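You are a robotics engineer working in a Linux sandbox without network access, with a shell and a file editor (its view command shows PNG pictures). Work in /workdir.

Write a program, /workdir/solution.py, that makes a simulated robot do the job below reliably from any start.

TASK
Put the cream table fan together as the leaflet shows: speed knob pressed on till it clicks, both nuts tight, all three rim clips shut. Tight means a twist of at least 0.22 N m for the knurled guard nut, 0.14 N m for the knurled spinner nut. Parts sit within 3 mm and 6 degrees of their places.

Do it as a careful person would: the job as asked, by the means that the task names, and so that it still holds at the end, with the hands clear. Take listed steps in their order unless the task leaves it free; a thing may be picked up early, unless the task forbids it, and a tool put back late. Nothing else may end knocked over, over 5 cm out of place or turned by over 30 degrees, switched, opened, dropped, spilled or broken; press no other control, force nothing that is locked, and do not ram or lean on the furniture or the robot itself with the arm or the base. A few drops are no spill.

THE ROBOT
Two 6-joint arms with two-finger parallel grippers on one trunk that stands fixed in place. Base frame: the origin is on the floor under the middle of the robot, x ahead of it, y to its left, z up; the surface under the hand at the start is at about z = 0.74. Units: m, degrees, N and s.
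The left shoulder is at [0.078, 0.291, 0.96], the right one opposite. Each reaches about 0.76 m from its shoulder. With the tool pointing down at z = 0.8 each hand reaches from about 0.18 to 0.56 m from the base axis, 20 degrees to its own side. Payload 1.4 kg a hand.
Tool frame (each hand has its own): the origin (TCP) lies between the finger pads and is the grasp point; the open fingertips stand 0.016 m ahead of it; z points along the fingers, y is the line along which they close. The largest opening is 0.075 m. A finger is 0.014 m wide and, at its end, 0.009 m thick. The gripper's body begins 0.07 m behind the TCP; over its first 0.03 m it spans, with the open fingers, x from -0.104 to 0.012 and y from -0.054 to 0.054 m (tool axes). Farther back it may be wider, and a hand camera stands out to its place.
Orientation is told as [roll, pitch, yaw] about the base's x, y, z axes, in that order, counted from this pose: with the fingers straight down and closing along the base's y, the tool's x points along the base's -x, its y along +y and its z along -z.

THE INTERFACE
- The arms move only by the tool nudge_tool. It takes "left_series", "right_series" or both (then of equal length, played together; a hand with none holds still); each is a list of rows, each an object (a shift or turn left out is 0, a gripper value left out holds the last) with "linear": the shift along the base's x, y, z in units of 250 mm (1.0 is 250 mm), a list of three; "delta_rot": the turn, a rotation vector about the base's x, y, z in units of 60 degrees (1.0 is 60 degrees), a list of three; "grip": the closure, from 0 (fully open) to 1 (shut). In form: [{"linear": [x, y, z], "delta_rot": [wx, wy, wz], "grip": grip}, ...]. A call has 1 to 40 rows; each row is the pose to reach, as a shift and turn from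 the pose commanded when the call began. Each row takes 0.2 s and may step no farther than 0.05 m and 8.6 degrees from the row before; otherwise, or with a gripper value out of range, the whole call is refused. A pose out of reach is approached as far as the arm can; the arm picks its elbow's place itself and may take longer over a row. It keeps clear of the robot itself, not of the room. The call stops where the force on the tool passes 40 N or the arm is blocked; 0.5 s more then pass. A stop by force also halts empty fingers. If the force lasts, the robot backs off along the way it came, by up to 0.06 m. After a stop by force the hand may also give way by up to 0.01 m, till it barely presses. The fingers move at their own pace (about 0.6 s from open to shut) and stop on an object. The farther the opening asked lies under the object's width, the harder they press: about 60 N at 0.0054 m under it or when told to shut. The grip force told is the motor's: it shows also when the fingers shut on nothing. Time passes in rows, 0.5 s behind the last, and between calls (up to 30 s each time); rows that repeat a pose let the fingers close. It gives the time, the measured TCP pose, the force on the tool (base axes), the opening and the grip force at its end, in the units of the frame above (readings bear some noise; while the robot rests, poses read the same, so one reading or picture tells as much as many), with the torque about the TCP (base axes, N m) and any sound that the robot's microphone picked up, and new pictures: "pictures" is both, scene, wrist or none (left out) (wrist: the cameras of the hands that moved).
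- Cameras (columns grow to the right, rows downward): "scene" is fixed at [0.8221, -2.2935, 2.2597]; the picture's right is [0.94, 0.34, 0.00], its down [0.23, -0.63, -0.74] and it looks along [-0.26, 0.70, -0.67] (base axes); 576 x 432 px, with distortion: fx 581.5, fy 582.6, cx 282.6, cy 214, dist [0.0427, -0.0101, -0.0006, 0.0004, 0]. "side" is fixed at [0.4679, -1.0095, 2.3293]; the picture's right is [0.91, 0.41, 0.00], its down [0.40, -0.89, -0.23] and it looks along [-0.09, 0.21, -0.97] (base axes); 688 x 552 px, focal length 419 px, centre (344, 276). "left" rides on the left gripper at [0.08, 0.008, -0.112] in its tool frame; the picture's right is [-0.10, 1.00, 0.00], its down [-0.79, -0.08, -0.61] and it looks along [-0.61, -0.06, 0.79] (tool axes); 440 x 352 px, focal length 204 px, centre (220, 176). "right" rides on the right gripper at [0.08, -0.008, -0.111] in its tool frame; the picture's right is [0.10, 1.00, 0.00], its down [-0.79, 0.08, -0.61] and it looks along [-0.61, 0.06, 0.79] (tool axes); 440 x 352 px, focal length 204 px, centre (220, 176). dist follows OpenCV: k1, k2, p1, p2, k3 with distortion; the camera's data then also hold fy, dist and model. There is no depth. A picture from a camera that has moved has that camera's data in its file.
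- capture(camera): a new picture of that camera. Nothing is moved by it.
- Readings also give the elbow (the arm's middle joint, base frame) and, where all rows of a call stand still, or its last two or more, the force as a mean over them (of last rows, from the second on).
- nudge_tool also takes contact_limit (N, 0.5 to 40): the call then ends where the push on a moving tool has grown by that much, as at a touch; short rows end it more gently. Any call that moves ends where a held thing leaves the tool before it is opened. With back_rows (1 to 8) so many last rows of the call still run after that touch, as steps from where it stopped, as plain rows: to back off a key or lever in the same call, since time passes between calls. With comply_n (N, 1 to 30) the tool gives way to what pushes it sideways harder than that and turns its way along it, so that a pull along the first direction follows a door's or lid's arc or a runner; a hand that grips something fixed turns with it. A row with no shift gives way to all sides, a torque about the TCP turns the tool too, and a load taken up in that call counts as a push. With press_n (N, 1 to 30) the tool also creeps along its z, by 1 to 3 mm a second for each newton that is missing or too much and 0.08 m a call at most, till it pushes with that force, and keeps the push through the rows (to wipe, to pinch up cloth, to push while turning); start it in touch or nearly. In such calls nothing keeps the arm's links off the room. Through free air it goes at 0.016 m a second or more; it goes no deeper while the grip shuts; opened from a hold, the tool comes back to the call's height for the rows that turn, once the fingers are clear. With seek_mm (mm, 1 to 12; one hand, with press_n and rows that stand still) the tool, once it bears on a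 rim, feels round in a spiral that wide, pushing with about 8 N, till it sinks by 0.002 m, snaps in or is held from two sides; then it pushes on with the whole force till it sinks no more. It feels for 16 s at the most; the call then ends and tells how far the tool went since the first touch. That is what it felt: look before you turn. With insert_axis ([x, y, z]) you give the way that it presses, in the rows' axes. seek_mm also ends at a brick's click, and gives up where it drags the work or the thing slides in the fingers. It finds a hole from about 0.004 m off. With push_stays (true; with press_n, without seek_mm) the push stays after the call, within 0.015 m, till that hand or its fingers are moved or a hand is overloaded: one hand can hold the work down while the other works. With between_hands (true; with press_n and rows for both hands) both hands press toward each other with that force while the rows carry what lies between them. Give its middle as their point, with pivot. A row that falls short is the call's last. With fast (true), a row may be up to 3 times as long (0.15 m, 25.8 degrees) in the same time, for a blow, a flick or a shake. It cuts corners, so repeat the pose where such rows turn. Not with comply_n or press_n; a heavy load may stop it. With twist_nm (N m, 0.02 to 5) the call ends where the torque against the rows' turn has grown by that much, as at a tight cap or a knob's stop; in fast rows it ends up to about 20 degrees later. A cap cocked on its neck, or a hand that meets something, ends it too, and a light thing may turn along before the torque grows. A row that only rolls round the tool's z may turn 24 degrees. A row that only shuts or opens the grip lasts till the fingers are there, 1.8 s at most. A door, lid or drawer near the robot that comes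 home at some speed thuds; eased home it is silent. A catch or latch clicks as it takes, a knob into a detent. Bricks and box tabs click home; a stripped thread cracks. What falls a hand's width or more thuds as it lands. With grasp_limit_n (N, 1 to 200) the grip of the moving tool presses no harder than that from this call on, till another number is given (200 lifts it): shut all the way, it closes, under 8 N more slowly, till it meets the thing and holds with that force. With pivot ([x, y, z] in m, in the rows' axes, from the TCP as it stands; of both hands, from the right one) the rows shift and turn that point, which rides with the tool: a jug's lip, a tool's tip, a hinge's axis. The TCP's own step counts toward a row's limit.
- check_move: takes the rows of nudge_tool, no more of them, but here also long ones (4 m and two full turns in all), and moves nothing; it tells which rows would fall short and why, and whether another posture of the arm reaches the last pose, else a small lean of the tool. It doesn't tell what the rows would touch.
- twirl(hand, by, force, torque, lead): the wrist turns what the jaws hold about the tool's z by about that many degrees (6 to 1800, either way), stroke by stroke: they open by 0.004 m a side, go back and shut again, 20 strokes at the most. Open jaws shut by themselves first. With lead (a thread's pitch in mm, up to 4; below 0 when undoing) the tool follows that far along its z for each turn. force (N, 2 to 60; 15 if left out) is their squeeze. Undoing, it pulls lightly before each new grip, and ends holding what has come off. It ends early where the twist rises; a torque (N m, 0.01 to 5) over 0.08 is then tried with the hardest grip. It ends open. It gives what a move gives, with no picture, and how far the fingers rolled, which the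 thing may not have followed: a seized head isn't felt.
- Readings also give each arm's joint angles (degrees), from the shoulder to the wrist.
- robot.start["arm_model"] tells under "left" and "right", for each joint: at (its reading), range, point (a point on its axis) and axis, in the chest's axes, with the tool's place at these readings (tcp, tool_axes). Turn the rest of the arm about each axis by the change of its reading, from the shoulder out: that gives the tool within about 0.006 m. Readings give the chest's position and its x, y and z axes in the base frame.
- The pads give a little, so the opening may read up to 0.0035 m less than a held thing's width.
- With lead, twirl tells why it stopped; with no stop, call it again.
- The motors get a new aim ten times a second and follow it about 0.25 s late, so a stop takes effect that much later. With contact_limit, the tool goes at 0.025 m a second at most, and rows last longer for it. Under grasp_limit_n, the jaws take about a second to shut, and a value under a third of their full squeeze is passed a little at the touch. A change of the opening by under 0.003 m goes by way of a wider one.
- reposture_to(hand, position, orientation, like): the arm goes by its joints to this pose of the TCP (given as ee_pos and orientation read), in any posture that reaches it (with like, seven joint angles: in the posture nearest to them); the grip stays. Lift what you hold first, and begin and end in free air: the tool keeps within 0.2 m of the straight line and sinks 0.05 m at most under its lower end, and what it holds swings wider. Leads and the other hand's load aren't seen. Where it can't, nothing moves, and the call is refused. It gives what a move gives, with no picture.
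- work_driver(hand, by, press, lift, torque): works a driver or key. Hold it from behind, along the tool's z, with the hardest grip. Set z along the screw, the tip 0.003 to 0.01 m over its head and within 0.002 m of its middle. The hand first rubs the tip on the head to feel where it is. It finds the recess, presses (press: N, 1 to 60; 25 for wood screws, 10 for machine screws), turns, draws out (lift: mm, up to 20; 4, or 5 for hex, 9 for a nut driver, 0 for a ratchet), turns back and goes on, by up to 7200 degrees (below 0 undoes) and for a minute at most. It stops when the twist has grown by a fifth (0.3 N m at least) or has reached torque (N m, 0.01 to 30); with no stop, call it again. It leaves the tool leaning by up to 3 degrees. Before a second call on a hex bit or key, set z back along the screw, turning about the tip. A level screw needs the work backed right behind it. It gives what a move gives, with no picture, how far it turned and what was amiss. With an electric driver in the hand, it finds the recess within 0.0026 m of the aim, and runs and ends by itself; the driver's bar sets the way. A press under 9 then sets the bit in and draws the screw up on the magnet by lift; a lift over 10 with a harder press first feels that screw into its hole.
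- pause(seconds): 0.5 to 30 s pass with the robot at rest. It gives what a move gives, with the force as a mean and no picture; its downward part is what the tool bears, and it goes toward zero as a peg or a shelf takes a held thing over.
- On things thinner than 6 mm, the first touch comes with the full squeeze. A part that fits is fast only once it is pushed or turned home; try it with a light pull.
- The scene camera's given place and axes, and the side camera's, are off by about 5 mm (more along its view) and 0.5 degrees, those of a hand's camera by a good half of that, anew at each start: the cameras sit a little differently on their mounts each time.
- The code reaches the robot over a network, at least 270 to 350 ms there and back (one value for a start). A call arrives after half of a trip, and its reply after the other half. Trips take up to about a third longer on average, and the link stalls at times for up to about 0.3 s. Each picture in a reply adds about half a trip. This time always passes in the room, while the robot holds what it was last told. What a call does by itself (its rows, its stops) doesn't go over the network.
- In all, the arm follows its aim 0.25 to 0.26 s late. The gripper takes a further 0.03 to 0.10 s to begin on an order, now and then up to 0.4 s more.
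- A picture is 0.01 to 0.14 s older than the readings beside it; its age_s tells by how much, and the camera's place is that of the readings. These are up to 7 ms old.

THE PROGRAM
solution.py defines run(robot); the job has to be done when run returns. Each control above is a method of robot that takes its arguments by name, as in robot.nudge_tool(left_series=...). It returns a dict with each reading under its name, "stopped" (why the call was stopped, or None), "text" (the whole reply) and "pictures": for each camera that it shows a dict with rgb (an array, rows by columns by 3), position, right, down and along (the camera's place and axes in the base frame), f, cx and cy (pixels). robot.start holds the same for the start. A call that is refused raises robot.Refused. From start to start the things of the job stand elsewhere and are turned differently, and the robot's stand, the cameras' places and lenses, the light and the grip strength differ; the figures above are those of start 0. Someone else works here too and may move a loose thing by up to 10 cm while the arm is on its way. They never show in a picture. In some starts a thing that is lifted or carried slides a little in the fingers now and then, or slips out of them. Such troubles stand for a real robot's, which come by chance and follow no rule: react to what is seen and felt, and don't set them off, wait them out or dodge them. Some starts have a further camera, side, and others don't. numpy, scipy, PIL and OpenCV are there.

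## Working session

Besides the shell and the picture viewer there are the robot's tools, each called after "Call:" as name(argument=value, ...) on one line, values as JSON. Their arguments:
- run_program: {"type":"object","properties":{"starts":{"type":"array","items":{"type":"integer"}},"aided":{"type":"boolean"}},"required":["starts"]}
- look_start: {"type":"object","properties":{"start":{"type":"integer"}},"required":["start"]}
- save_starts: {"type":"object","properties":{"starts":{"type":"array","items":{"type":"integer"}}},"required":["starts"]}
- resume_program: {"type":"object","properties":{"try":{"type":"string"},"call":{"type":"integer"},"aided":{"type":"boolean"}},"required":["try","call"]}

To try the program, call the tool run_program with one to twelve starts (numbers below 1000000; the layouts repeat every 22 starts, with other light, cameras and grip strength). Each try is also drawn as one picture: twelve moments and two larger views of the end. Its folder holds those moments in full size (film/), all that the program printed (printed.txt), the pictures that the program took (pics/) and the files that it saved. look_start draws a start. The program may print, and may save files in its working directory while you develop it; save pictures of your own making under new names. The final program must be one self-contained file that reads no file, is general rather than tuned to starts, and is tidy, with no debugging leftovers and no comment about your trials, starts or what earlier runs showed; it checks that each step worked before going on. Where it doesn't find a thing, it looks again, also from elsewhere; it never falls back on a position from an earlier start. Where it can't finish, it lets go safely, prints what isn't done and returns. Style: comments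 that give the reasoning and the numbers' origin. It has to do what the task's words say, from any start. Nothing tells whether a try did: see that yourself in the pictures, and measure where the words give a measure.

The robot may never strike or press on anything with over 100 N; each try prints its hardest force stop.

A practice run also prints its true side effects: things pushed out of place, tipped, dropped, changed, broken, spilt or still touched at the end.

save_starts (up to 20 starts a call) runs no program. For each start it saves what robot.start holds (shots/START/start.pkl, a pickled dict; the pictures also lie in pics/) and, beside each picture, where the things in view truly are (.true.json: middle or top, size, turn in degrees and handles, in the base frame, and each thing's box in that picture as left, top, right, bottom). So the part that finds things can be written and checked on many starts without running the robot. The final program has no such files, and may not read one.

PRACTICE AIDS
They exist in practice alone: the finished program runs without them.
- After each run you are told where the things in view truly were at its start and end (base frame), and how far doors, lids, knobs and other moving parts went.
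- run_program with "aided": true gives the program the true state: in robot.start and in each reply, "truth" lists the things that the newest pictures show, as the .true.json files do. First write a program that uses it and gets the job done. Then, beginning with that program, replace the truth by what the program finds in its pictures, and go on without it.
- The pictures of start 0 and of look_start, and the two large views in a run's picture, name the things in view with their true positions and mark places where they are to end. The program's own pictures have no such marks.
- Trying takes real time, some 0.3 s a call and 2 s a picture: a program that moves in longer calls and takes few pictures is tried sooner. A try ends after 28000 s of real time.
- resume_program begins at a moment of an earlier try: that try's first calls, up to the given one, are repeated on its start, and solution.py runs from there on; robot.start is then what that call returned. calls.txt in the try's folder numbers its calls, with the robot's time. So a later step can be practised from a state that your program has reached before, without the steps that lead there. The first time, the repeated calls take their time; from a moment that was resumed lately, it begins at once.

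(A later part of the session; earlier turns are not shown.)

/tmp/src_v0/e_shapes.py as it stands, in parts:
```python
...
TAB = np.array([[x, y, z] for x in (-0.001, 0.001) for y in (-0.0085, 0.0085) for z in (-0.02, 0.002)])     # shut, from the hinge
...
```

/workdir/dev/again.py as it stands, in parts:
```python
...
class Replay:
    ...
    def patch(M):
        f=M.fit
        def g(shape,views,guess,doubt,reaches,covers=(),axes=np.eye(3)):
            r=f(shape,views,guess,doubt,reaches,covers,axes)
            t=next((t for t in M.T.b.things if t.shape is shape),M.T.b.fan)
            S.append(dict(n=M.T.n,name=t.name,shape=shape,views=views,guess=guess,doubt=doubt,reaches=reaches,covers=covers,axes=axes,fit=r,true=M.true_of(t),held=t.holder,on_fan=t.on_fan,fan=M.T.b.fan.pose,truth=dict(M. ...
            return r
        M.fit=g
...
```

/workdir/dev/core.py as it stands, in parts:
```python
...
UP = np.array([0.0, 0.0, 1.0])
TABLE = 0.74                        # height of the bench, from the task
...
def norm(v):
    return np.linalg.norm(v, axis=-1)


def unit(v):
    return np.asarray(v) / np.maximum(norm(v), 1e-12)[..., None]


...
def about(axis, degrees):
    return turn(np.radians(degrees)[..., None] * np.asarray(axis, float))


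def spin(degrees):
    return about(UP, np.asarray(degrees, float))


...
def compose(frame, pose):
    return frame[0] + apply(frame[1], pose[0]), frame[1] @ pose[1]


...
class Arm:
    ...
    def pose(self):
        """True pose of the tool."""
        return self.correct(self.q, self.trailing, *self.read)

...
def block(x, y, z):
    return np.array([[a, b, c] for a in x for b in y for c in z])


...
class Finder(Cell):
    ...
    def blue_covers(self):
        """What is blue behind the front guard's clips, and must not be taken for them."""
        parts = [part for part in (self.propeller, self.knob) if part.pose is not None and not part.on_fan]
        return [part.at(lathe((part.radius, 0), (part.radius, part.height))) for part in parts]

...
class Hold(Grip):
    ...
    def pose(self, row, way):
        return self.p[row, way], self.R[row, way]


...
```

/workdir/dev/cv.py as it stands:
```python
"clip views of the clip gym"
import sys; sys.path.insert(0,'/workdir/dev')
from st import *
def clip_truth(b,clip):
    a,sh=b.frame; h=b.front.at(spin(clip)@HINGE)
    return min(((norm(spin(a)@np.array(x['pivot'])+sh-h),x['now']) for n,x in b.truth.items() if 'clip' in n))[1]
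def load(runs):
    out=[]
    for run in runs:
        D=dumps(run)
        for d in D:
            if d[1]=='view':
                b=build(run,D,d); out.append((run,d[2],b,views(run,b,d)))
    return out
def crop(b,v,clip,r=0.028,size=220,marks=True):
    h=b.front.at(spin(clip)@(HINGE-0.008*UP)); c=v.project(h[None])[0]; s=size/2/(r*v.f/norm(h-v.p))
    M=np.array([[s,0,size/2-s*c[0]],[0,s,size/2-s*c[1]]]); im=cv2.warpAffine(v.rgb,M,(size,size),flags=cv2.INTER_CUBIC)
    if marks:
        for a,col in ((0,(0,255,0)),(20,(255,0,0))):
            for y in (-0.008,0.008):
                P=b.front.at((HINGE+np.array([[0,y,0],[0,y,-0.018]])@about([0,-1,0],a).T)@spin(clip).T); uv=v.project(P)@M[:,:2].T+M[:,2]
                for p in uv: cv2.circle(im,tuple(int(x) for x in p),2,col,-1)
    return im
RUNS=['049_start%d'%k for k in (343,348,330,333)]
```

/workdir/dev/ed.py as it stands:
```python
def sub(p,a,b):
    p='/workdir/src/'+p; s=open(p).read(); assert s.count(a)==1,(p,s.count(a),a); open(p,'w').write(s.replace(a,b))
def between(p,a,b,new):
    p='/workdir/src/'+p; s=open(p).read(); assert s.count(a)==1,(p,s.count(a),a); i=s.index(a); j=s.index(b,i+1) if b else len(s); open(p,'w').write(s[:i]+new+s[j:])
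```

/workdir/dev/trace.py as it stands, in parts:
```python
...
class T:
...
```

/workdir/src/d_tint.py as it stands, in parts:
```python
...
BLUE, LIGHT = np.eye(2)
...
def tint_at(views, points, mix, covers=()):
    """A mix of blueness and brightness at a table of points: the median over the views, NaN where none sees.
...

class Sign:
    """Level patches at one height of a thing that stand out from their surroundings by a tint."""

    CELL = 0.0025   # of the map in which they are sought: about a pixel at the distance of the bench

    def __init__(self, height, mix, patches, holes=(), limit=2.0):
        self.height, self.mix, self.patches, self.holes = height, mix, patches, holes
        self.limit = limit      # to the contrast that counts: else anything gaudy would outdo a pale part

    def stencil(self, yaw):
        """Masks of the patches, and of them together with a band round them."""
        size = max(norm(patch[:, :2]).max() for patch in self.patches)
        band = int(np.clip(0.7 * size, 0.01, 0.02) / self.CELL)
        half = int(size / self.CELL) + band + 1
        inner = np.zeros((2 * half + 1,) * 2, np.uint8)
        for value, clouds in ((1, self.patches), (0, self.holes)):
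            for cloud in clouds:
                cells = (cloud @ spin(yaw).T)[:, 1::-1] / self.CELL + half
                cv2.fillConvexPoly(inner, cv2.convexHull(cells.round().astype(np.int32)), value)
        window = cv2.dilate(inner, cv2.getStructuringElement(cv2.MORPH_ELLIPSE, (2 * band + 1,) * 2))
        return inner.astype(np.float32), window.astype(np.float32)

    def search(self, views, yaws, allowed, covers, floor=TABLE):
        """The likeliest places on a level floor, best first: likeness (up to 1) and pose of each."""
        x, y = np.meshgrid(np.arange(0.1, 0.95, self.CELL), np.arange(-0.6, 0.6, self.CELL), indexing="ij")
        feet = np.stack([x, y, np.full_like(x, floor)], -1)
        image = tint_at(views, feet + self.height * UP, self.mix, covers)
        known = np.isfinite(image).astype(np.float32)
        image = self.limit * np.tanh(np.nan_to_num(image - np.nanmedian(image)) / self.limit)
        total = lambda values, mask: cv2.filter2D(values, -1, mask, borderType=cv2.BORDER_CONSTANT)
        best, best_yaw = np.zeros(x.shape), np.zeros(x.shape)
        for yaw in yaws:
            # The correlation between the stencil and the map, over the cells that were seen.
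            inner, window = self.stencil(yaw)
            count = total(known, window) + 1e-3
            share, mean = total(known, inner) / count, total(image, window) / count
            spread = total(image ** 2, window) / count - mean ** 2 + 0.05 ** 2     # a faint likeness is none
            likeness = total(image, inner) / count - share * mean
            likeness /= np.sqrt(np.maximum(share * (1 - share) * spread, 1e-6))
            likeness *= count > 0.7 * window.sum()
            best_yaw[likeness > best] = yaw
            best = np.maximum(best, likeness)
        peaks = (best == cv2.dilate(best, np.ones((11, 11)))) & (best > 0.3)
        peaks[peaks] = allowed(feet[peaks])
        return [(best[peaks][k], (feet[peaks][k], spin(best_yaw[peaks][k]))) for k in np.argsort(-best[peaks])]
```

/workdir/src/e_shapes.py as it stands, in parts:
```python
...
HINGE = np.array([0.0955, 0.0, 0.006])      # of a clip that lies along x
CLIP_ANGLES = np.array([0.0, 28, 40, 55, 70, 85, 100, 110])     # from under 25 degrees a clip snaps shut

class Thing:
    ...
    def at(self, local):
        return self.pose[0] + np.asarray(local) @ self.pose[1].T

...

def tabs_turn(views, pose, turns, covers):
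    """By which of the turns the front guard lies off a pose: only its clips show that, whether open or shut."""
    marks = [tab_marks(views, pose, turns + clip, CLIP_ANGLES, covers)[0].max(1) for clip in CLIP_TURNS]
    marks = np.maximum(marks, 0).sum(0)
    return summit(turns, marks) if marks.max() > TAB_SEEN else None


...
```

View /tmp/clip_a.png

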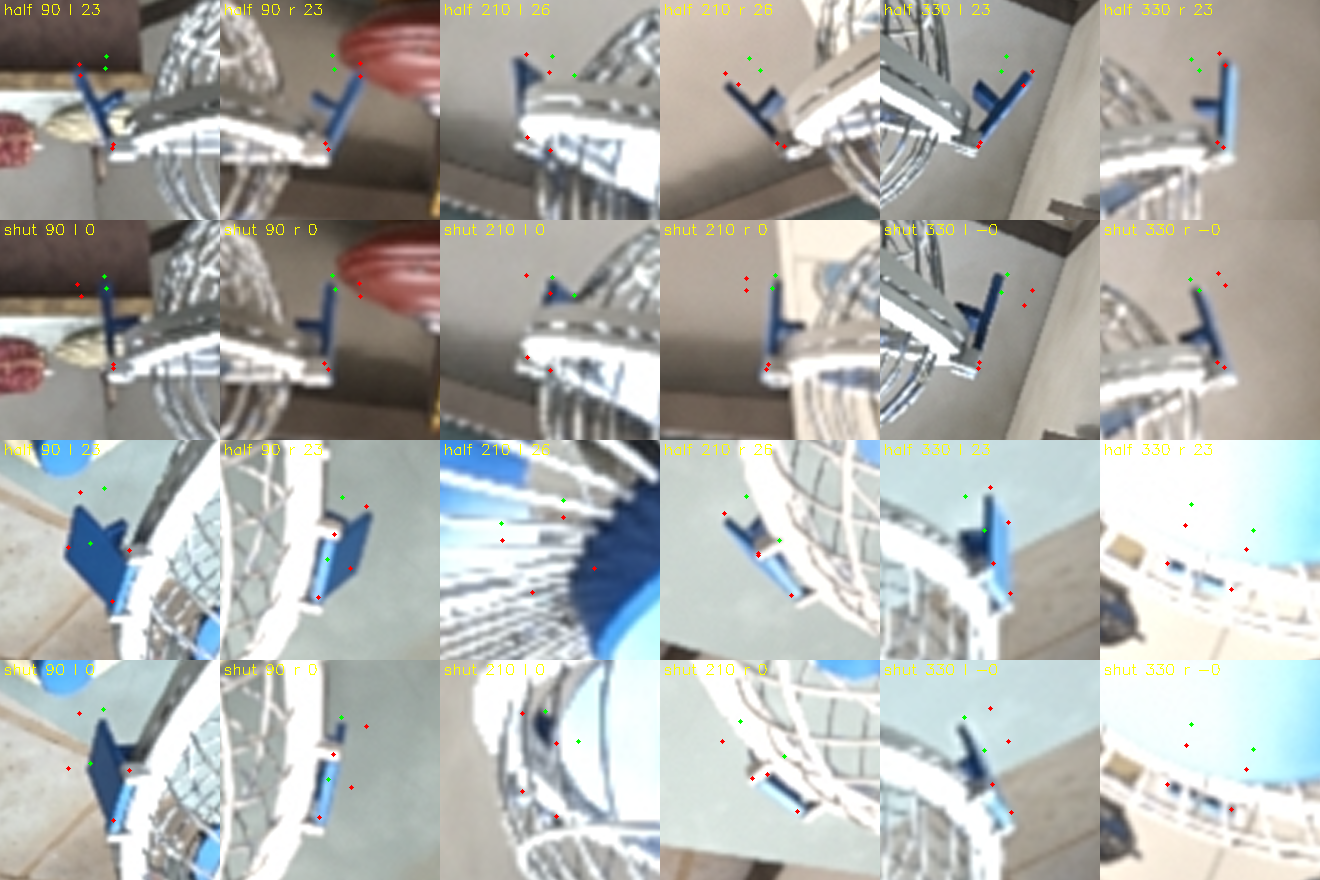

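```bash
cd /workdir; export OMP_NUM_THREADS=1 OPENBLAS_NUM_THREADS=1; sed -n '/^class View/,$p' src/a_base.py; grep -n "def block" -A6 src/d_fit.py; python3 -c "import cv2; print(cv2.__version__)"; cp -r src dev/old/src_048
```

```text
class View:
    """A picture of a hand's camera, with the camera's true place."""

    def __init__(self, arm, picture, other):
        self.arm, self.q, self.trailing = arm, arm.q.copy(), arm.trailing
        self.width, self.read_tool = arm.width, arm.read
        self.others = hand_solids(other.pose(), other.width)
        self.rgb = np.asarray(picture["rgb"])[..., :3]
        self.f = picture["f"]
        # The data count from a pixel's corner, the arrays from its middle.
        self.centre = np.array([picture["cx"], picture["cy"]]) - 0.5
        axes = np.array([picture["right"], picture["down"], picture["along"]]).T
        self.read = np.array(picture["position"], float), turn(rotvec(axes))
        self.p, self.R = self.modelled()
        self._levels = self._covered = None

    def modelled(self):
        """The camera's place as the arm's readings and errors give it."""
        p, R = self.arm.correct(self.q, self.trailing, *self.read)
        hand = R @ self.read[1].T @ self.read_tool[1]
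        return p + hand @ self.arm.errors[6:9], turn(hand @ self.arm.errors[9:12]) @ R

    def tool(self):
        """The tool's pose that goes with the camera's place."""
        p, R = self.arm.correct(self.q, self.trailing, *self.read_tool)
        eye, axes = self.modelled()
        return self.p + self.R @ axes.T @ (p - eye), self.R @ axes.T @ R

    def match_up(self, seen, true):
        """Move the camera so that what it shows at one pose comes to be at another."""
        self.p, self.R = compose(true, relative(seen, (self.p, self.R)))

    def levels(self):
        if self._levels is None:
            self._levels = cv2.GaussianBlur(self.rgb.astype(np.float32), (0, 0), 0.5)
        return self._levels

    def covered(self):
        if self._covered is None:
            self._covered = gripper_mask(self, 2)
        return self._covered

    def hidden(self, covers):
        """Pixels that the hands or some convex solids cover."""
        mask = self.covered().astype(np.uint8)
        for solid in list(covers) + self.others:
            if ((solid - self.p) @ self.R[:, 2]).min() > 0.03:
                cv2.fillConvexPoly(mask, cv2.convexHull(self.project(solid).round().astype(np.int32)), 1)
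        return mask > 0

    def project(self, points):
        local = (points - self.p) @ self.R
        return self.f * local[..., :2] / np.maximum(local[..., 2:], 1e-3) + self.centre

    def rays(self, pixels):
        flat = (np.asarray(pixels, float) - self.centre) / self.f
        return unit(np.concatenate([flat, np.ones_like(flat[..., :1])], -1) @ self.R.T)

    def on_plane(self, pixels, z):
        rays = self.rays(pixels)
        return self.p + rays * ((z - self.p[2]) / rays[..., 2:])
14:def block(x, y, z):
15-    return np.array([[a, b, c] for a in x for b in y for c in z])
16-
17-
18-def hull_of(pixels):
19-    """Indices of the convex outline, in the order in which (dy, -dx) points outward."""
20-    return cv2.convexHull(pixels.astype(np.float32), clockwise=False, returnPoints=False)[:, 0]
4.12.0
```

```bash
cd /workdir; export OMP_NUM_THREADS=1 OPENBLAS_NUM_THREADS=1; python3 - <<'E'
import sys; sys.path.insert(0,'dev')
from ed import *
between('d_tint.py','class Sign:','    """Level patches','''def mask_of(outlines, half, holes=()):
    """A square mask of convex outlines that are given in cells from its middle."""
    mask = np.zeros((2 * half + 1,) * 2, np.uint8)
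    for value, clouds in ((1, outlines), (0, holes)):
        for cells in clouds:
            cv2.fillConvexPoly(mask, cv2.convexHull((cells + half).round().astype(np.int32)), value)
    return mask


def likeness(image, mask, band):
    """At each cell of a map, the correlation with a mask and a band of so many cells round it. NaN does not count."""
    window = cv2.dilate(mask, cv2.getStructuringElement(cv2.MORPH_ELLIPSE, (2 * band + 1,) * 2))
    total = lambda values, mask: cv2.filter2D(values, -1, mask.astype(np.float32), borderType=cv2.BORDER_CONSTANT)
    known, image = np.isfinite(image).astype(np.float32), np.nan_to_num(image)
    count = total(known, window) + 1e-3
    share, mean = total(known, mask) / count, total(image, window) / count
    spread = total(image ** 2, window) / count - mean ** 2 + 0.05 ** 2      # a faint likeness is none
    alike = (total(image, mask) / count - share * mean) / np.sqrt(np.maximum(share * (1 - share) * spread, 1e-6))
    return alike * (count > 0.7 * window.sum())


class Sign:
''')
between('d_tint.py','    def stencil(self, yaw):','        peaks = (best ==','''    def search(self, views, yaws, allowed, covers, floor=TABLE):
        """The likeliest places on a level floor, best first: likeness (up to 1) and pose of each."""
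        x, y = np.meshgrid(np.arange(0.1, 0.95, self.CELL), np.arange(-0.6, 0.6, self.CELL), indexing="ij")
        feet = np.stack([x, y, np.full_like(x, floor)], -1)
        image = tint_at(views, feet + self.height * UP, self.mix, covers)
        image = self.limit * np.tanh((image - np.nanmedian(image)) / self.limit)
        size = max(norm(patch[:, :2]).max() for patch in self.patches)
        band = int(np.clip(0.7 * size, 0.01, 0.02) / self.CELL)
        best, best_yaw = np.zeros(x.shape), np.zeros(x.shape)
        for yaw in yaws:
            cells = lambda clouds: [(cloud @ spin(yaw).T)[:, 1::-1] / self.CELL for cloud in clouds]
            mask = mask_of(cells(self.patches), int(size / self.CELL) + band + 1, cells(self.holes))
            alike = likeness(image, mask, band)
            best_yaw[alike > best] = yaw
            best = np.maximum(best, alike)
''')
sub('e_shapes.py','def tabs_turn(','''def tab_angle(view, pose, clip, covers):
    """The angle at which a view from along the rim shows a clip, and the likeness (up to 1) that tells it."""
    cell, half = 0.0005, 48
    hinge, R = compose(pose, (spin(clip) @ HINGE, spin(clip)))
    sight, distance = unit(hinge - view.p), norm(hinge - view.p)
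    axes = np.array([unit(np.cross(UP, sight)), unit(np.cross(sight, np.cross(UP, sight)))]) * cell
    points = hinge + np.stack(np.meshgrid(*[np.arange(-half, half + 1)] * 2), -1) @ axes
    image = tint_at([view], points, BLUE, covers)
    angles, marks = np.arange(-8.0, 113, 4), []
    for angle in angles:
        rays = [hinge - view.p + solid @ (R @ about([0, -1, 0], angle)).T for solid in TAB]
        outlines = [ray * distance / (ray @ sight)[:, None] @ axes.T / cell ** 2 for ray in rays]
        # The hinge may lie 2 mm off; the tab's direction does not depend on that.
        marks.append(likeness(image, mask_of(outlines, half), 6)[half - 4:half + 5, half - 4:half + 5].max())
    return angles[np.argmax(marks)], max(marks)


def tabs_turn(''')
sub('e_shapes.py','CLIP_ANGLES = ','''TAB = [block((-0.001, 0.001), (-0.008, 0.008), (-0.017, -0.001)),   # a shut clip, from its hinge, and its hook
       block((-0.0055, 0.0), (-0.008, 0.008), (-0.0102, -0.0084))]
CLIP_ANGLES = ''')
E
sed -n '/^class Sign/,$p' src/d_tint.py; python3 dev/mk.py; python3 - <<'E'
import sys,time; sys.path.insert(0,'dev')
from cv import *
A=load(RUNS); t0=time.time()
for r,(t,clip,k),b,vs in A:
    if k in('side','down'):
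        v=vs[0]; h=b.front.at(spin(clip)@HINGE); s=spin(-clip)@b.front.pose[1].T@unit(h-v.p)
        if abs(s[0])<0.5:
            a,m=tab_angle(v,b.front.pose,clip,b.blue_covers()); tr=clip_truth(b,clip)
            print(r[-3:],t,k,int(clip),v.arm.name[0],s.round(2),'d%.2f'%norm(h-v.p),'true %.0f'%tr,'got %.0f  %.2f'%(a,m),'' if abs(a-tr)<7 else '<<<<')
print(time.time()-t0)
E
```

```text
class Sign:
    """Level patches at one height of a thing that stand out from their surroundings by a tint."""

    CELL = 0.0025   # of the map in which they are sought: about a pixel at the distance of the bench

    def __init__(self, height, mix, patches, holes=(), limit=2.0):
        self.height, self.mix, self.patches, self.holes = height, mix, patches, holes
        self.limit = limit      # to the contrast that counts: else anything gaudy would outdo a pale part

    def search(self, views, yaws, allowed, covers, floor=TABLE):
        """The likeliest places on a level floor, best first: likeness (up to 1) and pose of each."""
        x, y = np.meshgrid(np.arange(0.1, 0.95, self.CELL), np.arange(-0.6, 0.6, self.CELL), indexing="ij")
        feet = np.stack([x, y, np.full_like(x, floor)], -1)
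        image = tint_at(views, feet + self.height * UP, self.mix, covers)
        image = self.limit * np.tanh((image - np.nanmedian(image)) / self.limit)
        size = max(norm(patch[:, :2]).max() for patch in self.patches)
        band = int(np.clip(0.7 * size, 0.01, 0.02) / self.CELL)
        best, best_yaw = np.zeros(x.shape), np.zeros(x.shape)
        for yaw in yaws:
            cells = lambda clouds: [(cloud @ spin(yaw).T)[:, 1::-1] / self.CELL for cloud in clouds]
            mask = mask_of(cells(self.patches), int(size / self.CELL) + band + 1, cells(self.holes))
            alike = likeness(image, mask, band)
            best_yaw[alike > best] = yaw
            best = np.maximum(best, alike)
        peaks = (best == cv2.dilate(best, np.ones((11, 11)))) & (best > 0.3)
        peaks[peaks] = allowed(feet[peaks])
        return [(best[peaks][k], (feet[peaks][k], spin(best_yaw[peaks][k]))) for k in np.argsort(-best[peaks])]
343 half down 90 l [-0.34 -0.81 -0.48] d0.20 true 18 got 24  0.85 
343 half side 90 l [-0.11 -0.99 -0.09] d0.12 true 18 got 16  0.86 
343 half side 90 r [-0.12 -0.99 -0.02] d0.21 true 18 got 16  0.82 
343 half down 210 l [-0.28  0.76 -0.59] d0.15 true 21 got 32  0.78 <<<<
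343 half side 210 l [ 0.02  0.97 -0.24] d0.16 true 21 got 24  0.73 
343 half down 210 r [-0.43 -0.3  -0.85] d0.19 true 21 got 24  0.85 
343 half side 210 r [-0.01 -0.97 -0.23] d0.16 true 21 got 20  0.72 
343 half side 330 l [ 0.44  0.87 -0.21] d0.25 true 21 got 0  0.18 <<<<
343 half down 330 r [ 0.3   0.68 -0.67] d0.15 true 21 got 16  0.35 
343 half side 330 r [ 0.04  1.   -0.04] d0.20 true 21 got 16  0.77 
343 shut down 90 l [-0.35 -0.81 -0.47] d0.20 true 0 got 4  0.76 
343 shut side 90 l [-0.12 -0.99 -0.07] d0.13 true 0 got 0  0.80 
343 shut side 90 r [-0.13 -0.99 -0.03] d0.21 true 0 got 0  0.82 
343 shut down 210 l [-0.29  0.76 -0.58] d0.16 true 0 got 4  0.69 
343 shut side 210 l [ 0.04  0.97 -0.23] d0.16 true 0 got 0  0.63 
343 shut down 210 r [-0.44 -0.3  -0.85] d0.20 true 0 got 0  0.79 
343 shut side 210 r [-0.02 -0.97 -0.22] d0.16 true 0 got 0  0.62 
343 shut side 330 l [ 0.45  0.87 -0.21] d0.25 true -0 got -8  0.26 <<<<
343 shut down 330 r [ 0.31  0.69 -0.65] d0.15 true -0 got 36  0.36 <<<<
343 shut side 330 r [ 0.04  1.   -0.04] d0.20 true -0 got 0  0.75 
348 half down 90 l [-0.39  0.69 -0.61] d0.16 true 23 got 32  0.84 <<<<
348 half side 90 l [-0.02  1.   -0.06] d0.20 true 23 got 20  0.74 
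348 half down 90 r [ 0.01 -0.49 -0.87] d0.16 true 23 got 24  0.76 
348 half side 90 r [-0.05 -1.   -0.08] d0.20 true 23 got 20  0.77 
348 half side 210 l [ 0.38  0.92 -0.07] d0.25 true 26 got 32  0.43 
348 half down 210 r [ 0.24  0.68 -0.69] d0.16 true 26 got 28  0.62 
348 half side 210 r [ 0.09  0.99 -0.09] d0.16 true 26 got 28  0.68 
348 half down 330 l [-0.05 -0.87 -0.48] d0.25 true 23 got 20  0.80 
348 half side 330 l [ 0.01 -1.   -0.07] d0.13 true 23 got 20  0.81 
348 half side 330 r [-0.06 -0.99 -0.09] d0.20 true 23 got 20  0.82 
348 shut down 90 l [-0.38  0.7  -0.6 ] d0.16 true 0 got 8  0.78 <<<<
348 shut side 90 l [ 0.01  1.   -0.07] d0.20 true 0 got -4  0.66 
348 shut down 90 r [-0.   -0.49 -0.87] d0.16 true 0 got -4  0.53 
348 shut side 90 r [-0.06 -1.   -0.07] d0.20 true 0 got -4  0.77 
348 shut side 210 l [ 0.38  0.92 -0.07] d0.25 true 0 got -4  0.33 
348 shut down 210 r [ 0.39  0.62 -0.69] d0.16 true 0 got 36  0.36 <<<<
348 shut side 210 r [-0.02  1.   -0.07] d0.20 true 0 got -4  0.72 
348 shut down 330 l [-0.08 -0.88 -0.47] d0.25 true -0 got 0  0.58 
348 shut side 330 l [-0.   -1.   -0.09] d0.13 true -0 got 0  0.77 
348 shut side 330 r [-0.08 -0.99 -0.09] d0.20 true -0 got 0  0.76 
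330 half down 90 l [-0.    0.49 -0.87] d0.16 true 25 got 28  0.82 
330 half side 90 l [-0.02  1.   -0.06] d0.20 true 25 got 24  0.71 
330 half down 90 r [ 0.06 -0.5  -0.87] d0.16 true 25 got 28  0.76 
330 half side 90 r [ 0.06 -0.97 -0.22] d0.16 true 25 got 28  0.66 
330 half side 210 l [-0.04  1.   -0.08] d0.20 true 27 got 24  0.78 
330 half down 210 r [ 0.07  0.61 -0.79] d0.16 true 27 got 28  0.77 
330 half side 210 r [ 0.05  0.99 -0.1 ] d0.13 true 27 got 24  0.73 
330 half down 330 l [-0.19 -0.7  -0.69] d0.20 true 19 got 20  0.84 
330 half side 330 l [ 0.05 -0.99 -0.1 ] d0.13 true 19 got 20  0.75 
330 half side 330 r [ 0.15 -0.96 -0.22] d0.20 true 19 got 16  0.64 
330 shut down 90 l [-0.01  0.5  -0.87] d0.16 true 0 got 0  0.57 
330 shut side 90 l [-0.04  1.   -0.07] d0.20 true 0 got -4  0.61 
330 shut down 90 r [ 0.05 -0.49 -0.87] d0.16 true 0 got 12  0.50 <<<<
330 shut side 90 r [ 0.06 -0.98 -0.21] d0.16 true 0 got 0  0.61 
330 shut side 210 l [-0.04  1.   -0.08] d0.20 true 0 got 0  0.79 
330 shut down 210 r [ 0.07  0.61 -0.79] d0.16 true 0 got -4  0.42 
330 shut side 210 r [ 0.04  0.99 -0.09] d0.13 true 0 got -4  0.66 
330 shut down 330 l [-0.18 -0.68 -0.71] d0.20 true -0 got 4  0.69 
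330 shut side 330 l [ 0.06 -0.99 -0.09] d0.13 true -0 got 0  0.76 
330 shut side 330 r [ 0.15 -0.97 -0.19] d0.20 true -0 got 4  0.49 
333 half down 90 l [-0.46  0.65 -0.6 ] d0.16 true 26 got 28  0.88 
333 half side 90 l [ 0.   1.  -0.1] d0.20 true 26 got 24  0.75 
333 half down 90 r [ 0.   -0.48 -0.88] d0.16 true 26 got 28  0.77 
333 half side 90 r [-0.01 -1.   -0.07] d0.20 true 26 got 20  0.77 
333 half side 210 l [ 0.31  0.95 -0.08] d0.25 true 21 got 20  0.62 
333 half down 210 r [-0.2   0.69 -0.7 ] d0.20 true 21 got 20  0.81 
333 half side 210 r [ 0.03  0.99 -0.1 ] d0.13 true 21 got 20  0.76 
333 half down 330 l [ 0.01 -0.88 -0.48] d0.25 true 18 got 12  0.71 
333 half side 330 l [ 0.07 -0.99 -0.09] d0.16 true 18 got 16  0.79 
333 half side 330 r [ 0.19 -0.98 -0.08] d0.25 true 18 got 20  0.75 
333 shut down 90 l [-0.49  0.66 -0.57] d0.16 true 0 got 4  0.80 
333 shut side 90 l [-0.02  0.93 -0.36] d0.16 true 0 got 0  0.70 
333 shut down 90 r [ 0.01 -0.49 -0.87] d0.16 true 0 got 4  0.31 
333 shut side 90 r [ 0.02 -1.   -0.07] d0.20 true 0 got 0  0.74 
333 shut side 210 l [ 0.29  0.95 -0.08] d0.25 true 0 got -4  0.51 
333 shut down 210 r [-0.21  0.69 -0.69] d0.20 true 0 got -4  0.65 
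333 shut side 210 r [ 0.    1.   -0.09] d0.13 true 0 got 0  0.78 
333 shut down 330 l [ 0.03 -0.88 -0.48] d0.25 true 1 got -4  0.47 
333 shut side 330 l [-0.04 -1.   -0.06] d0.20 true 1 got 0  0.80 
333 shut side 330 r [ 0.21 -0.97 -0.07] d0.25 true 1 got -4  0.67 
15.283521175384521
```

```bash
cd /workdir; cat dev/dry.py dev/dry2.py; cat dev/all22.txt; sed -n 1,60p src/f_plan.py; grep -n "def go" -A28 src/f_plan.py
```

```text
"the whole job without physics or pictures: tests the planning on the true layouts"
import os,sys,json,glob,pickle,time; sys.path.insert(0,'/workdir/dev')
from core import *
import core
np.set_printoptions(linewidth=200,suppress=True,precision=3)
NAMES={'fan':'cream table fan','speed knob':'speed knob','rear guard':'rear guard','guard nut':'knurled guard nut','propeller':'blue propeller','spinner nut':'knurled spinner nut','front guard':'front guard'}
def true_pose(T,t):
    x=T[NAMES[t.name]]; c=np.array(x['centre'])
    if t.name=='fan': c=c+0.03*heading(x['yaw']+90)
    return np.r_[c[:2],x['foot_top_z'][0]],spin(x['yaw']+(6 if t.name=='propeller' else 0))
def put(a,pose):
    q=a.solve(*pose); a.q=q-a.bias(q,0); a.aim=a.read=a.told.forward(a.q)[:2]
class Fake:
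    Refused=ZeroDivisionError
    def __init__(s,k): s.start=pickle.load(open(f'/workdir/shots/{k}/start.pkl','rb'))
class Dry(Fitter):
    out=''; rows=0; calls=0; pics=0; near=None; turned=0; shut=()
    def play(s,arm,p,R,width=None,**o):
        s.rows+=len(p); s.calls+=1; stop=None
        P=np.r_[[arm.aim[0]],p]; Q=np.r_[[arm.aim[1]],R]
        assert norm(np.diff(P,axis=0)).max()<0.05 and np.degrees(norm(rotvec(Q[1:]@inverse(Q[:-1])))).max()<8.6
        arm.aim=arm.read=(p[-1],R[-1]); arm.q=arm.told.solve(*arm.read)
        if width is not None:
            arm.width=width
            if width==0 and o['grasp_limit_n']!=30:
                t=min(s.things[1:],key=lambda t:t.distance(arm.pose()[0][None])[0]); arm.width=s.holds[t].width
        if 'twist_nm' in o:
            s.turned+=1
            if s.turned%4==0 or o['twist_nm']>0.2: stop='torque'
        for t in s.things:
            if t.holder: t.pose=compose(t.holder.pose(),t.in_hand)
        return {'stopped':stop,'heard':'snap','text':''}
    def look(s,arm): s.pics+=1; return None
    def confirm(s,*a): pass
    def track_fan(s,*a): pass
    def track_load(s,*a): pass
    def refit(s,t,*a):
        t.strayed=False; return True
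    def locate(s,t,*a,**k): t.strayed=False; t.pose=(t.p,spin(t.yaw+s.random.uniform(-10,10))); return True
    def lift_off(s,*a): return False
    def measure_nut(s,arm,nut,place): s.place(nut,(s.fan.at(place),np.eye(3))); return 0
    def seated(s,part,seat,views,proud=0): s.place(part,(s.fan.at(seat),spin(part.yaw))); return True
    def is_shut(s,c,v): return c in s.shut
    def push_clip(s,c,l):
        m,arm,R=max((s.pusher(a,c) for a in s.arms),key=lambda w:w[0]); s.out+=' c%s%.1f'%(arm.name[0],m); super().push_clip(c,l); s.shut=(*s.shut,c)
    def pick(s,part,plan):
        s.out+=' %s:%s%.1f/%d'%(part.name[:3],plan.arm.name[0],plan.mark,s.holds[part].cost[plan.row,0]/.003+.5); super().pick(part,plan)
    def drag(s,d):
        v=d.hubs[-1]-d.hubs[0]; a=np.radians(bearing(v)-s.propeller.yaw-bearing(d.spot))
        s.out+=' DRAG:%s%s%d@%d,dn%d,m%.1f'%(d.arm.name[0],'o'*int(norm(d.spot)>.06),norm(v)*1000,bearing(v),11*np.cos(a)-15*np.sin(a),d.mark); super().drag(d)
    def follow(s,*a,push=0,**k): return super().follow(*a,**k)
    def lean_on(s,arm,push=0):
        if push>9: s.sounds+='snap'; s.out+=' press:%s%d'%(arm.name[0],np.degrees(np.arccos(-arm.pose()[1][2,2])))
        return super().lean_on(arm,push)
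    def track_clips(s,*a): pass
    def set_down(s,*a): s.out+='>'; super().set_down(*a)
    def stroke_ease(s,*a):
        r=super().stroke_ease(*a); s.out+=' s%d'%r[0]; return r
    def watch(s,*a,**k):
        r=super().watch(*a,**k); s.out+='' if r else '-w'; return r
core.fit=lambda *a,**k:Fit(None,0)
def layout(k,shift=(-0.008,0,0)):
    T={}
    for f in glob.glob(f'/workdir/shots/{k}/pics/*.true.json')+glob.glob(f'/workdir/shots/{k+22}/pics/*.true.json'):
        for x in json.load(open(f))['things']: T.setdefault(x['name'],x)
    b=Dry(Fake(k))
    for t in b.things: p,R=true_pose(T,t); t.pose=(p+shift,R)
    for a in b.arms: put(a,(np.array([0.26,0.38*a.side,1.03]),tool(15*a.side,8)))
    f=f'/workdir/dev/state/cl_{k%22}.pkl'
    if os.path.exists(f):
        P,(corner,field,voxel)=pickle.load(open(f,'rb'))
        for t in b.things: t.pose=(np.r_[P[t.name][0][:2],TABLE],P[t.name][1])
        b.clutter=lambda points: ndimage.map_coordinates(field, np.moveaxis((points - corner) / voxel, -1, 0), order=1, mode="nearest")
    else:
        x=T['leaflet']; u,v=np.meshgrid(np.linspace(-.2,.2,30),np.linspace(-.18,.18,30)); y=x['yaw']
        tree=cKDTree(np.array(x['centre'])+shift+u.reshape(-1,1)*heading(y)+v.reshape(-1,1)*(heading(y+90)+UP)*0.707)
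        b.clutter=lambda p:np.minimum(tree.query(p,distance_upper_bound=0.1)[0],0.1)-0.012
    b.add_to_area([circle(t.radius,0,t.p[:2]) for t in b.things]+[b.fan.at(circle(0.03,0,STEM[:2]))])
    return b
if __name__=='__main__':
  for k in map(int,sys.argv[1:]):
    b=layout(k); t0=time.time()
    try:
        for step in (b.fit_knob,b.fit_rear_guard,b.fit_guard_nut,b.fit_propeller,b.fit_spinner,b.fit_front_guard,b.shut_clips,b.clear_hands): step()
    except Trouble as e: b.out+=' !!! '+str(e)
    print(k,b.out,'| %d calls %d pics %ds'%(b.calls,b.pics,time.time()-t0),flush=True)
"dry2.py RUN[:seed] ...: kinematic dry run from a run's real stock; a seed moves one part by up to 10 cm"
import sys; sys.path.insert(0,'/workdir/dev')
from st import *
def stock(run):
    D=dumps(run); n=next(int(l.split()[0]) for l in open(folder(run)+'/trace.txt') if 'fit_knob()' in l)
    b=build(run,D,next(d for d in D if d[0]>n))
    for a in b.arms: put(a,(np.array([0.28,0.38*a.side,1.04]),tool(15*a.side,22))); a.width=OPEN
    return b
def move(b,seed,t=None):
    r=np.random.default_rng(seed); t=t or b.things[1+r.integers(6)]
    for _ in range(200):
        p=t.p+r.uniform(0.04,0.1)*heading(r.uniform(0,360))
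        if b.space(t,p[None])[0]>0.0: break
    else: return
    b.out+=' [%s %s]'%(t.name,((p-t.p)*1000).round()[:2]); t.pose=(p,t.pose[1]); b.add_to_area([circle(0.012,0,p[:2])])
if __name__=="__main__":
  core.fit=lambda *a,**k:Fit(None,0)
  for a in sys.argv[1:]:
    b=stock(a.split(':')[0]); t0=time.time()
    if ':' in a: move(b,int(a.split(':')[1]))
    try:
        for step in (b.fit_knob,b.fit_rear_guard,b.fit_guard_nut,b.fit_propeller,b.fit_spinner,b.fit_front_guard,b.shut_clips,b.clear_hands): step()
    except Trouble as e: b.out+=' !!! '+str(e)
    print(a,b.out,'| %d calls %d pics %ds'%(b.calls,b.pics,time.time()-t0),flush=True)
034_start22 034_start1 034_start134 034_start135 038_start158 034_start137 034_start138 034_start139 034_start140 034_start31 038_start164
038_start165 034_start144 038_start167 038_start168 038_start169 038_start170 038_start171 038_start128 038_start173 038_start174 038_start131


# ---------------------------------------------------------------- finding free ways

CHEST = box([0.0, 0.0, 0.86], [0.16, 0.45, 0.05])   # the plate that the shoulders stand on
GAP = 0.015                                         # least room on free ways: the soft arm cuts corners by a centimetre
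FOREARM_BERTH = 0.03                                # the robot itself stops a hand 4 cm from the other forearm
NEIGHBOURS = unit(np.delete(np.transpose(grid(*[(-1.0, 0.0, 1.0)] * 3)), 13, 0))


class Cell(Body):
    """The robot among the things on the bench."""

    def __init__(self, robot):
        self.fan, self.knob, self.rear, self.nut = make_fan(), make_knob(), make_rear_guard(), make_guard_nut()
        self.propeller, self.spinner, self.front = make_propeller(), make_spinner(), make_front_guard()
        # The large ones first: where they stand, the small ones need not be sought.
        self.things = [self.fan, self.front, self.propeller, self.rear, self.nut, self.knob, self.spinner]
        super().__init__(robot)
        self.area = np.zeros((0, 2))    # outline of a part of the bench that is sure to be free for the parts
        self.clutter = lambda points: np.ones(points.shape[:-1])    # distance to whatever else stands about
        self.random = np.random.default_rng(0)

    def take(self, reply):
        super().take(reply)
        for thing in self.things:
            if thing.holder:
                thing.pose = compose(thing.holder.pose(), thing.in_hand)
        return reply

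    def held(self, arm):
        return next((thing for thing in self.things if arm and thing.holder is arm), None)

    def load(self, arm):
        """Points of what a hand holds, in its tool's frame."""
        thing = self.held(arm)
        return np.zeros((0, 3)) if thing is None else thing.in_hand[0] + thing.outline @ thing.in_hand[1].T

    def other_arm(self, arm):
        """Distance function of the other arm, with a centimetre to spare for the roughness of its balls."""
        other = self.other(arm)
        centres, radii = arm_balls(other, other.joints(), other.width)
        few = np.r_[:FINGER_COUNT:7, FINGER_COUNT:len(radii)]
        centres, radii = centres[few], np.maximum(radii[few], 0.008) + 0.01
        radii[-FOREARM:] += FOREARM_BERTH
        return lambda points: (cdist(points.reshape(-1, 3), centres) - radii).min(1).reshape(points.shape[:-1])

    def between_arms(self, arm, centres, radii):
        """How far an arm's balls keep from the other arm."""
        return clearance([self.other_arm(arm)], centres, np.r_[radii[:-FOREARM], radii[-FOREARM:] + FOREARM_BERTH])

    def known_obstacles(self, arm, but=()):
        """Distance functions of the bench, the trunk and the things."""
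        # A thing whose place is not known may stand anywhere on the bench.
        top = TABLE + max([0.0] + [thing.height for thing in self.things if thing.pose is None])
        things = [t.distance for t in self.things if t.pose is not None and t not in (self.held(arm), *but)]
        return [lambda points: points[..., 2] - top, CHEST] + things

    def room(self, arm, q, margin):
        """Least distance between all else and the arm with its load, at true joint angles q; -1 out of reach."""
167:    def go(self, arm, pose):
168-        """Go to a pose on a free path, if there is one; returns whether there was."""
169-        pieces = self.route(arm, arm.solve(*pose))
170-        for piece, step in zip(pieces or [], (0.02, 0.035, 0.02)):
171-            stopped = len(piece) > 1 and self.follow(arm, piece[1:], step=0.02 if arm.reserve else step)["stopped"]
172-            if stopped:
173-                raise Trouble(f"the {arm.name} hand was {stopped}")
174-        return pieces is not None
175-
176-    def travel(self, arm, pose):
177-        if not self.go(arm, pose):
178-            raise Trouble(f"the {arm.name} hand finds no free way to {np.round(pose[0], 3)}")
179-
180-    def send(self, arm, pose, width):
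181-        """Send an empty hand to work at a pose, with its fingers so far open and the other hand out of the way."""
182-        self.park(self.other(arm))
183-        if abs(arm.width - width) > 0.002:
184-            self.grip(arm, width, 30)
185-        self.travel(arm, pose)
186-
187-    def park(self, arm):
188-        """Take a hand out of the way: high, beside its shoulder."""
189-        rest = np.array([0.28, 0.38 * arm.side, 1.04]), tool(15 * arm.side, 22)
190-        if norm(arm.pose()[0] - rest[0]) > 0.03:
191-            self.travel(arm, rest)
192-
193-    def facing(self, arm, point):
194-        return float(bearing(point - arm.shoulder))
195-
```

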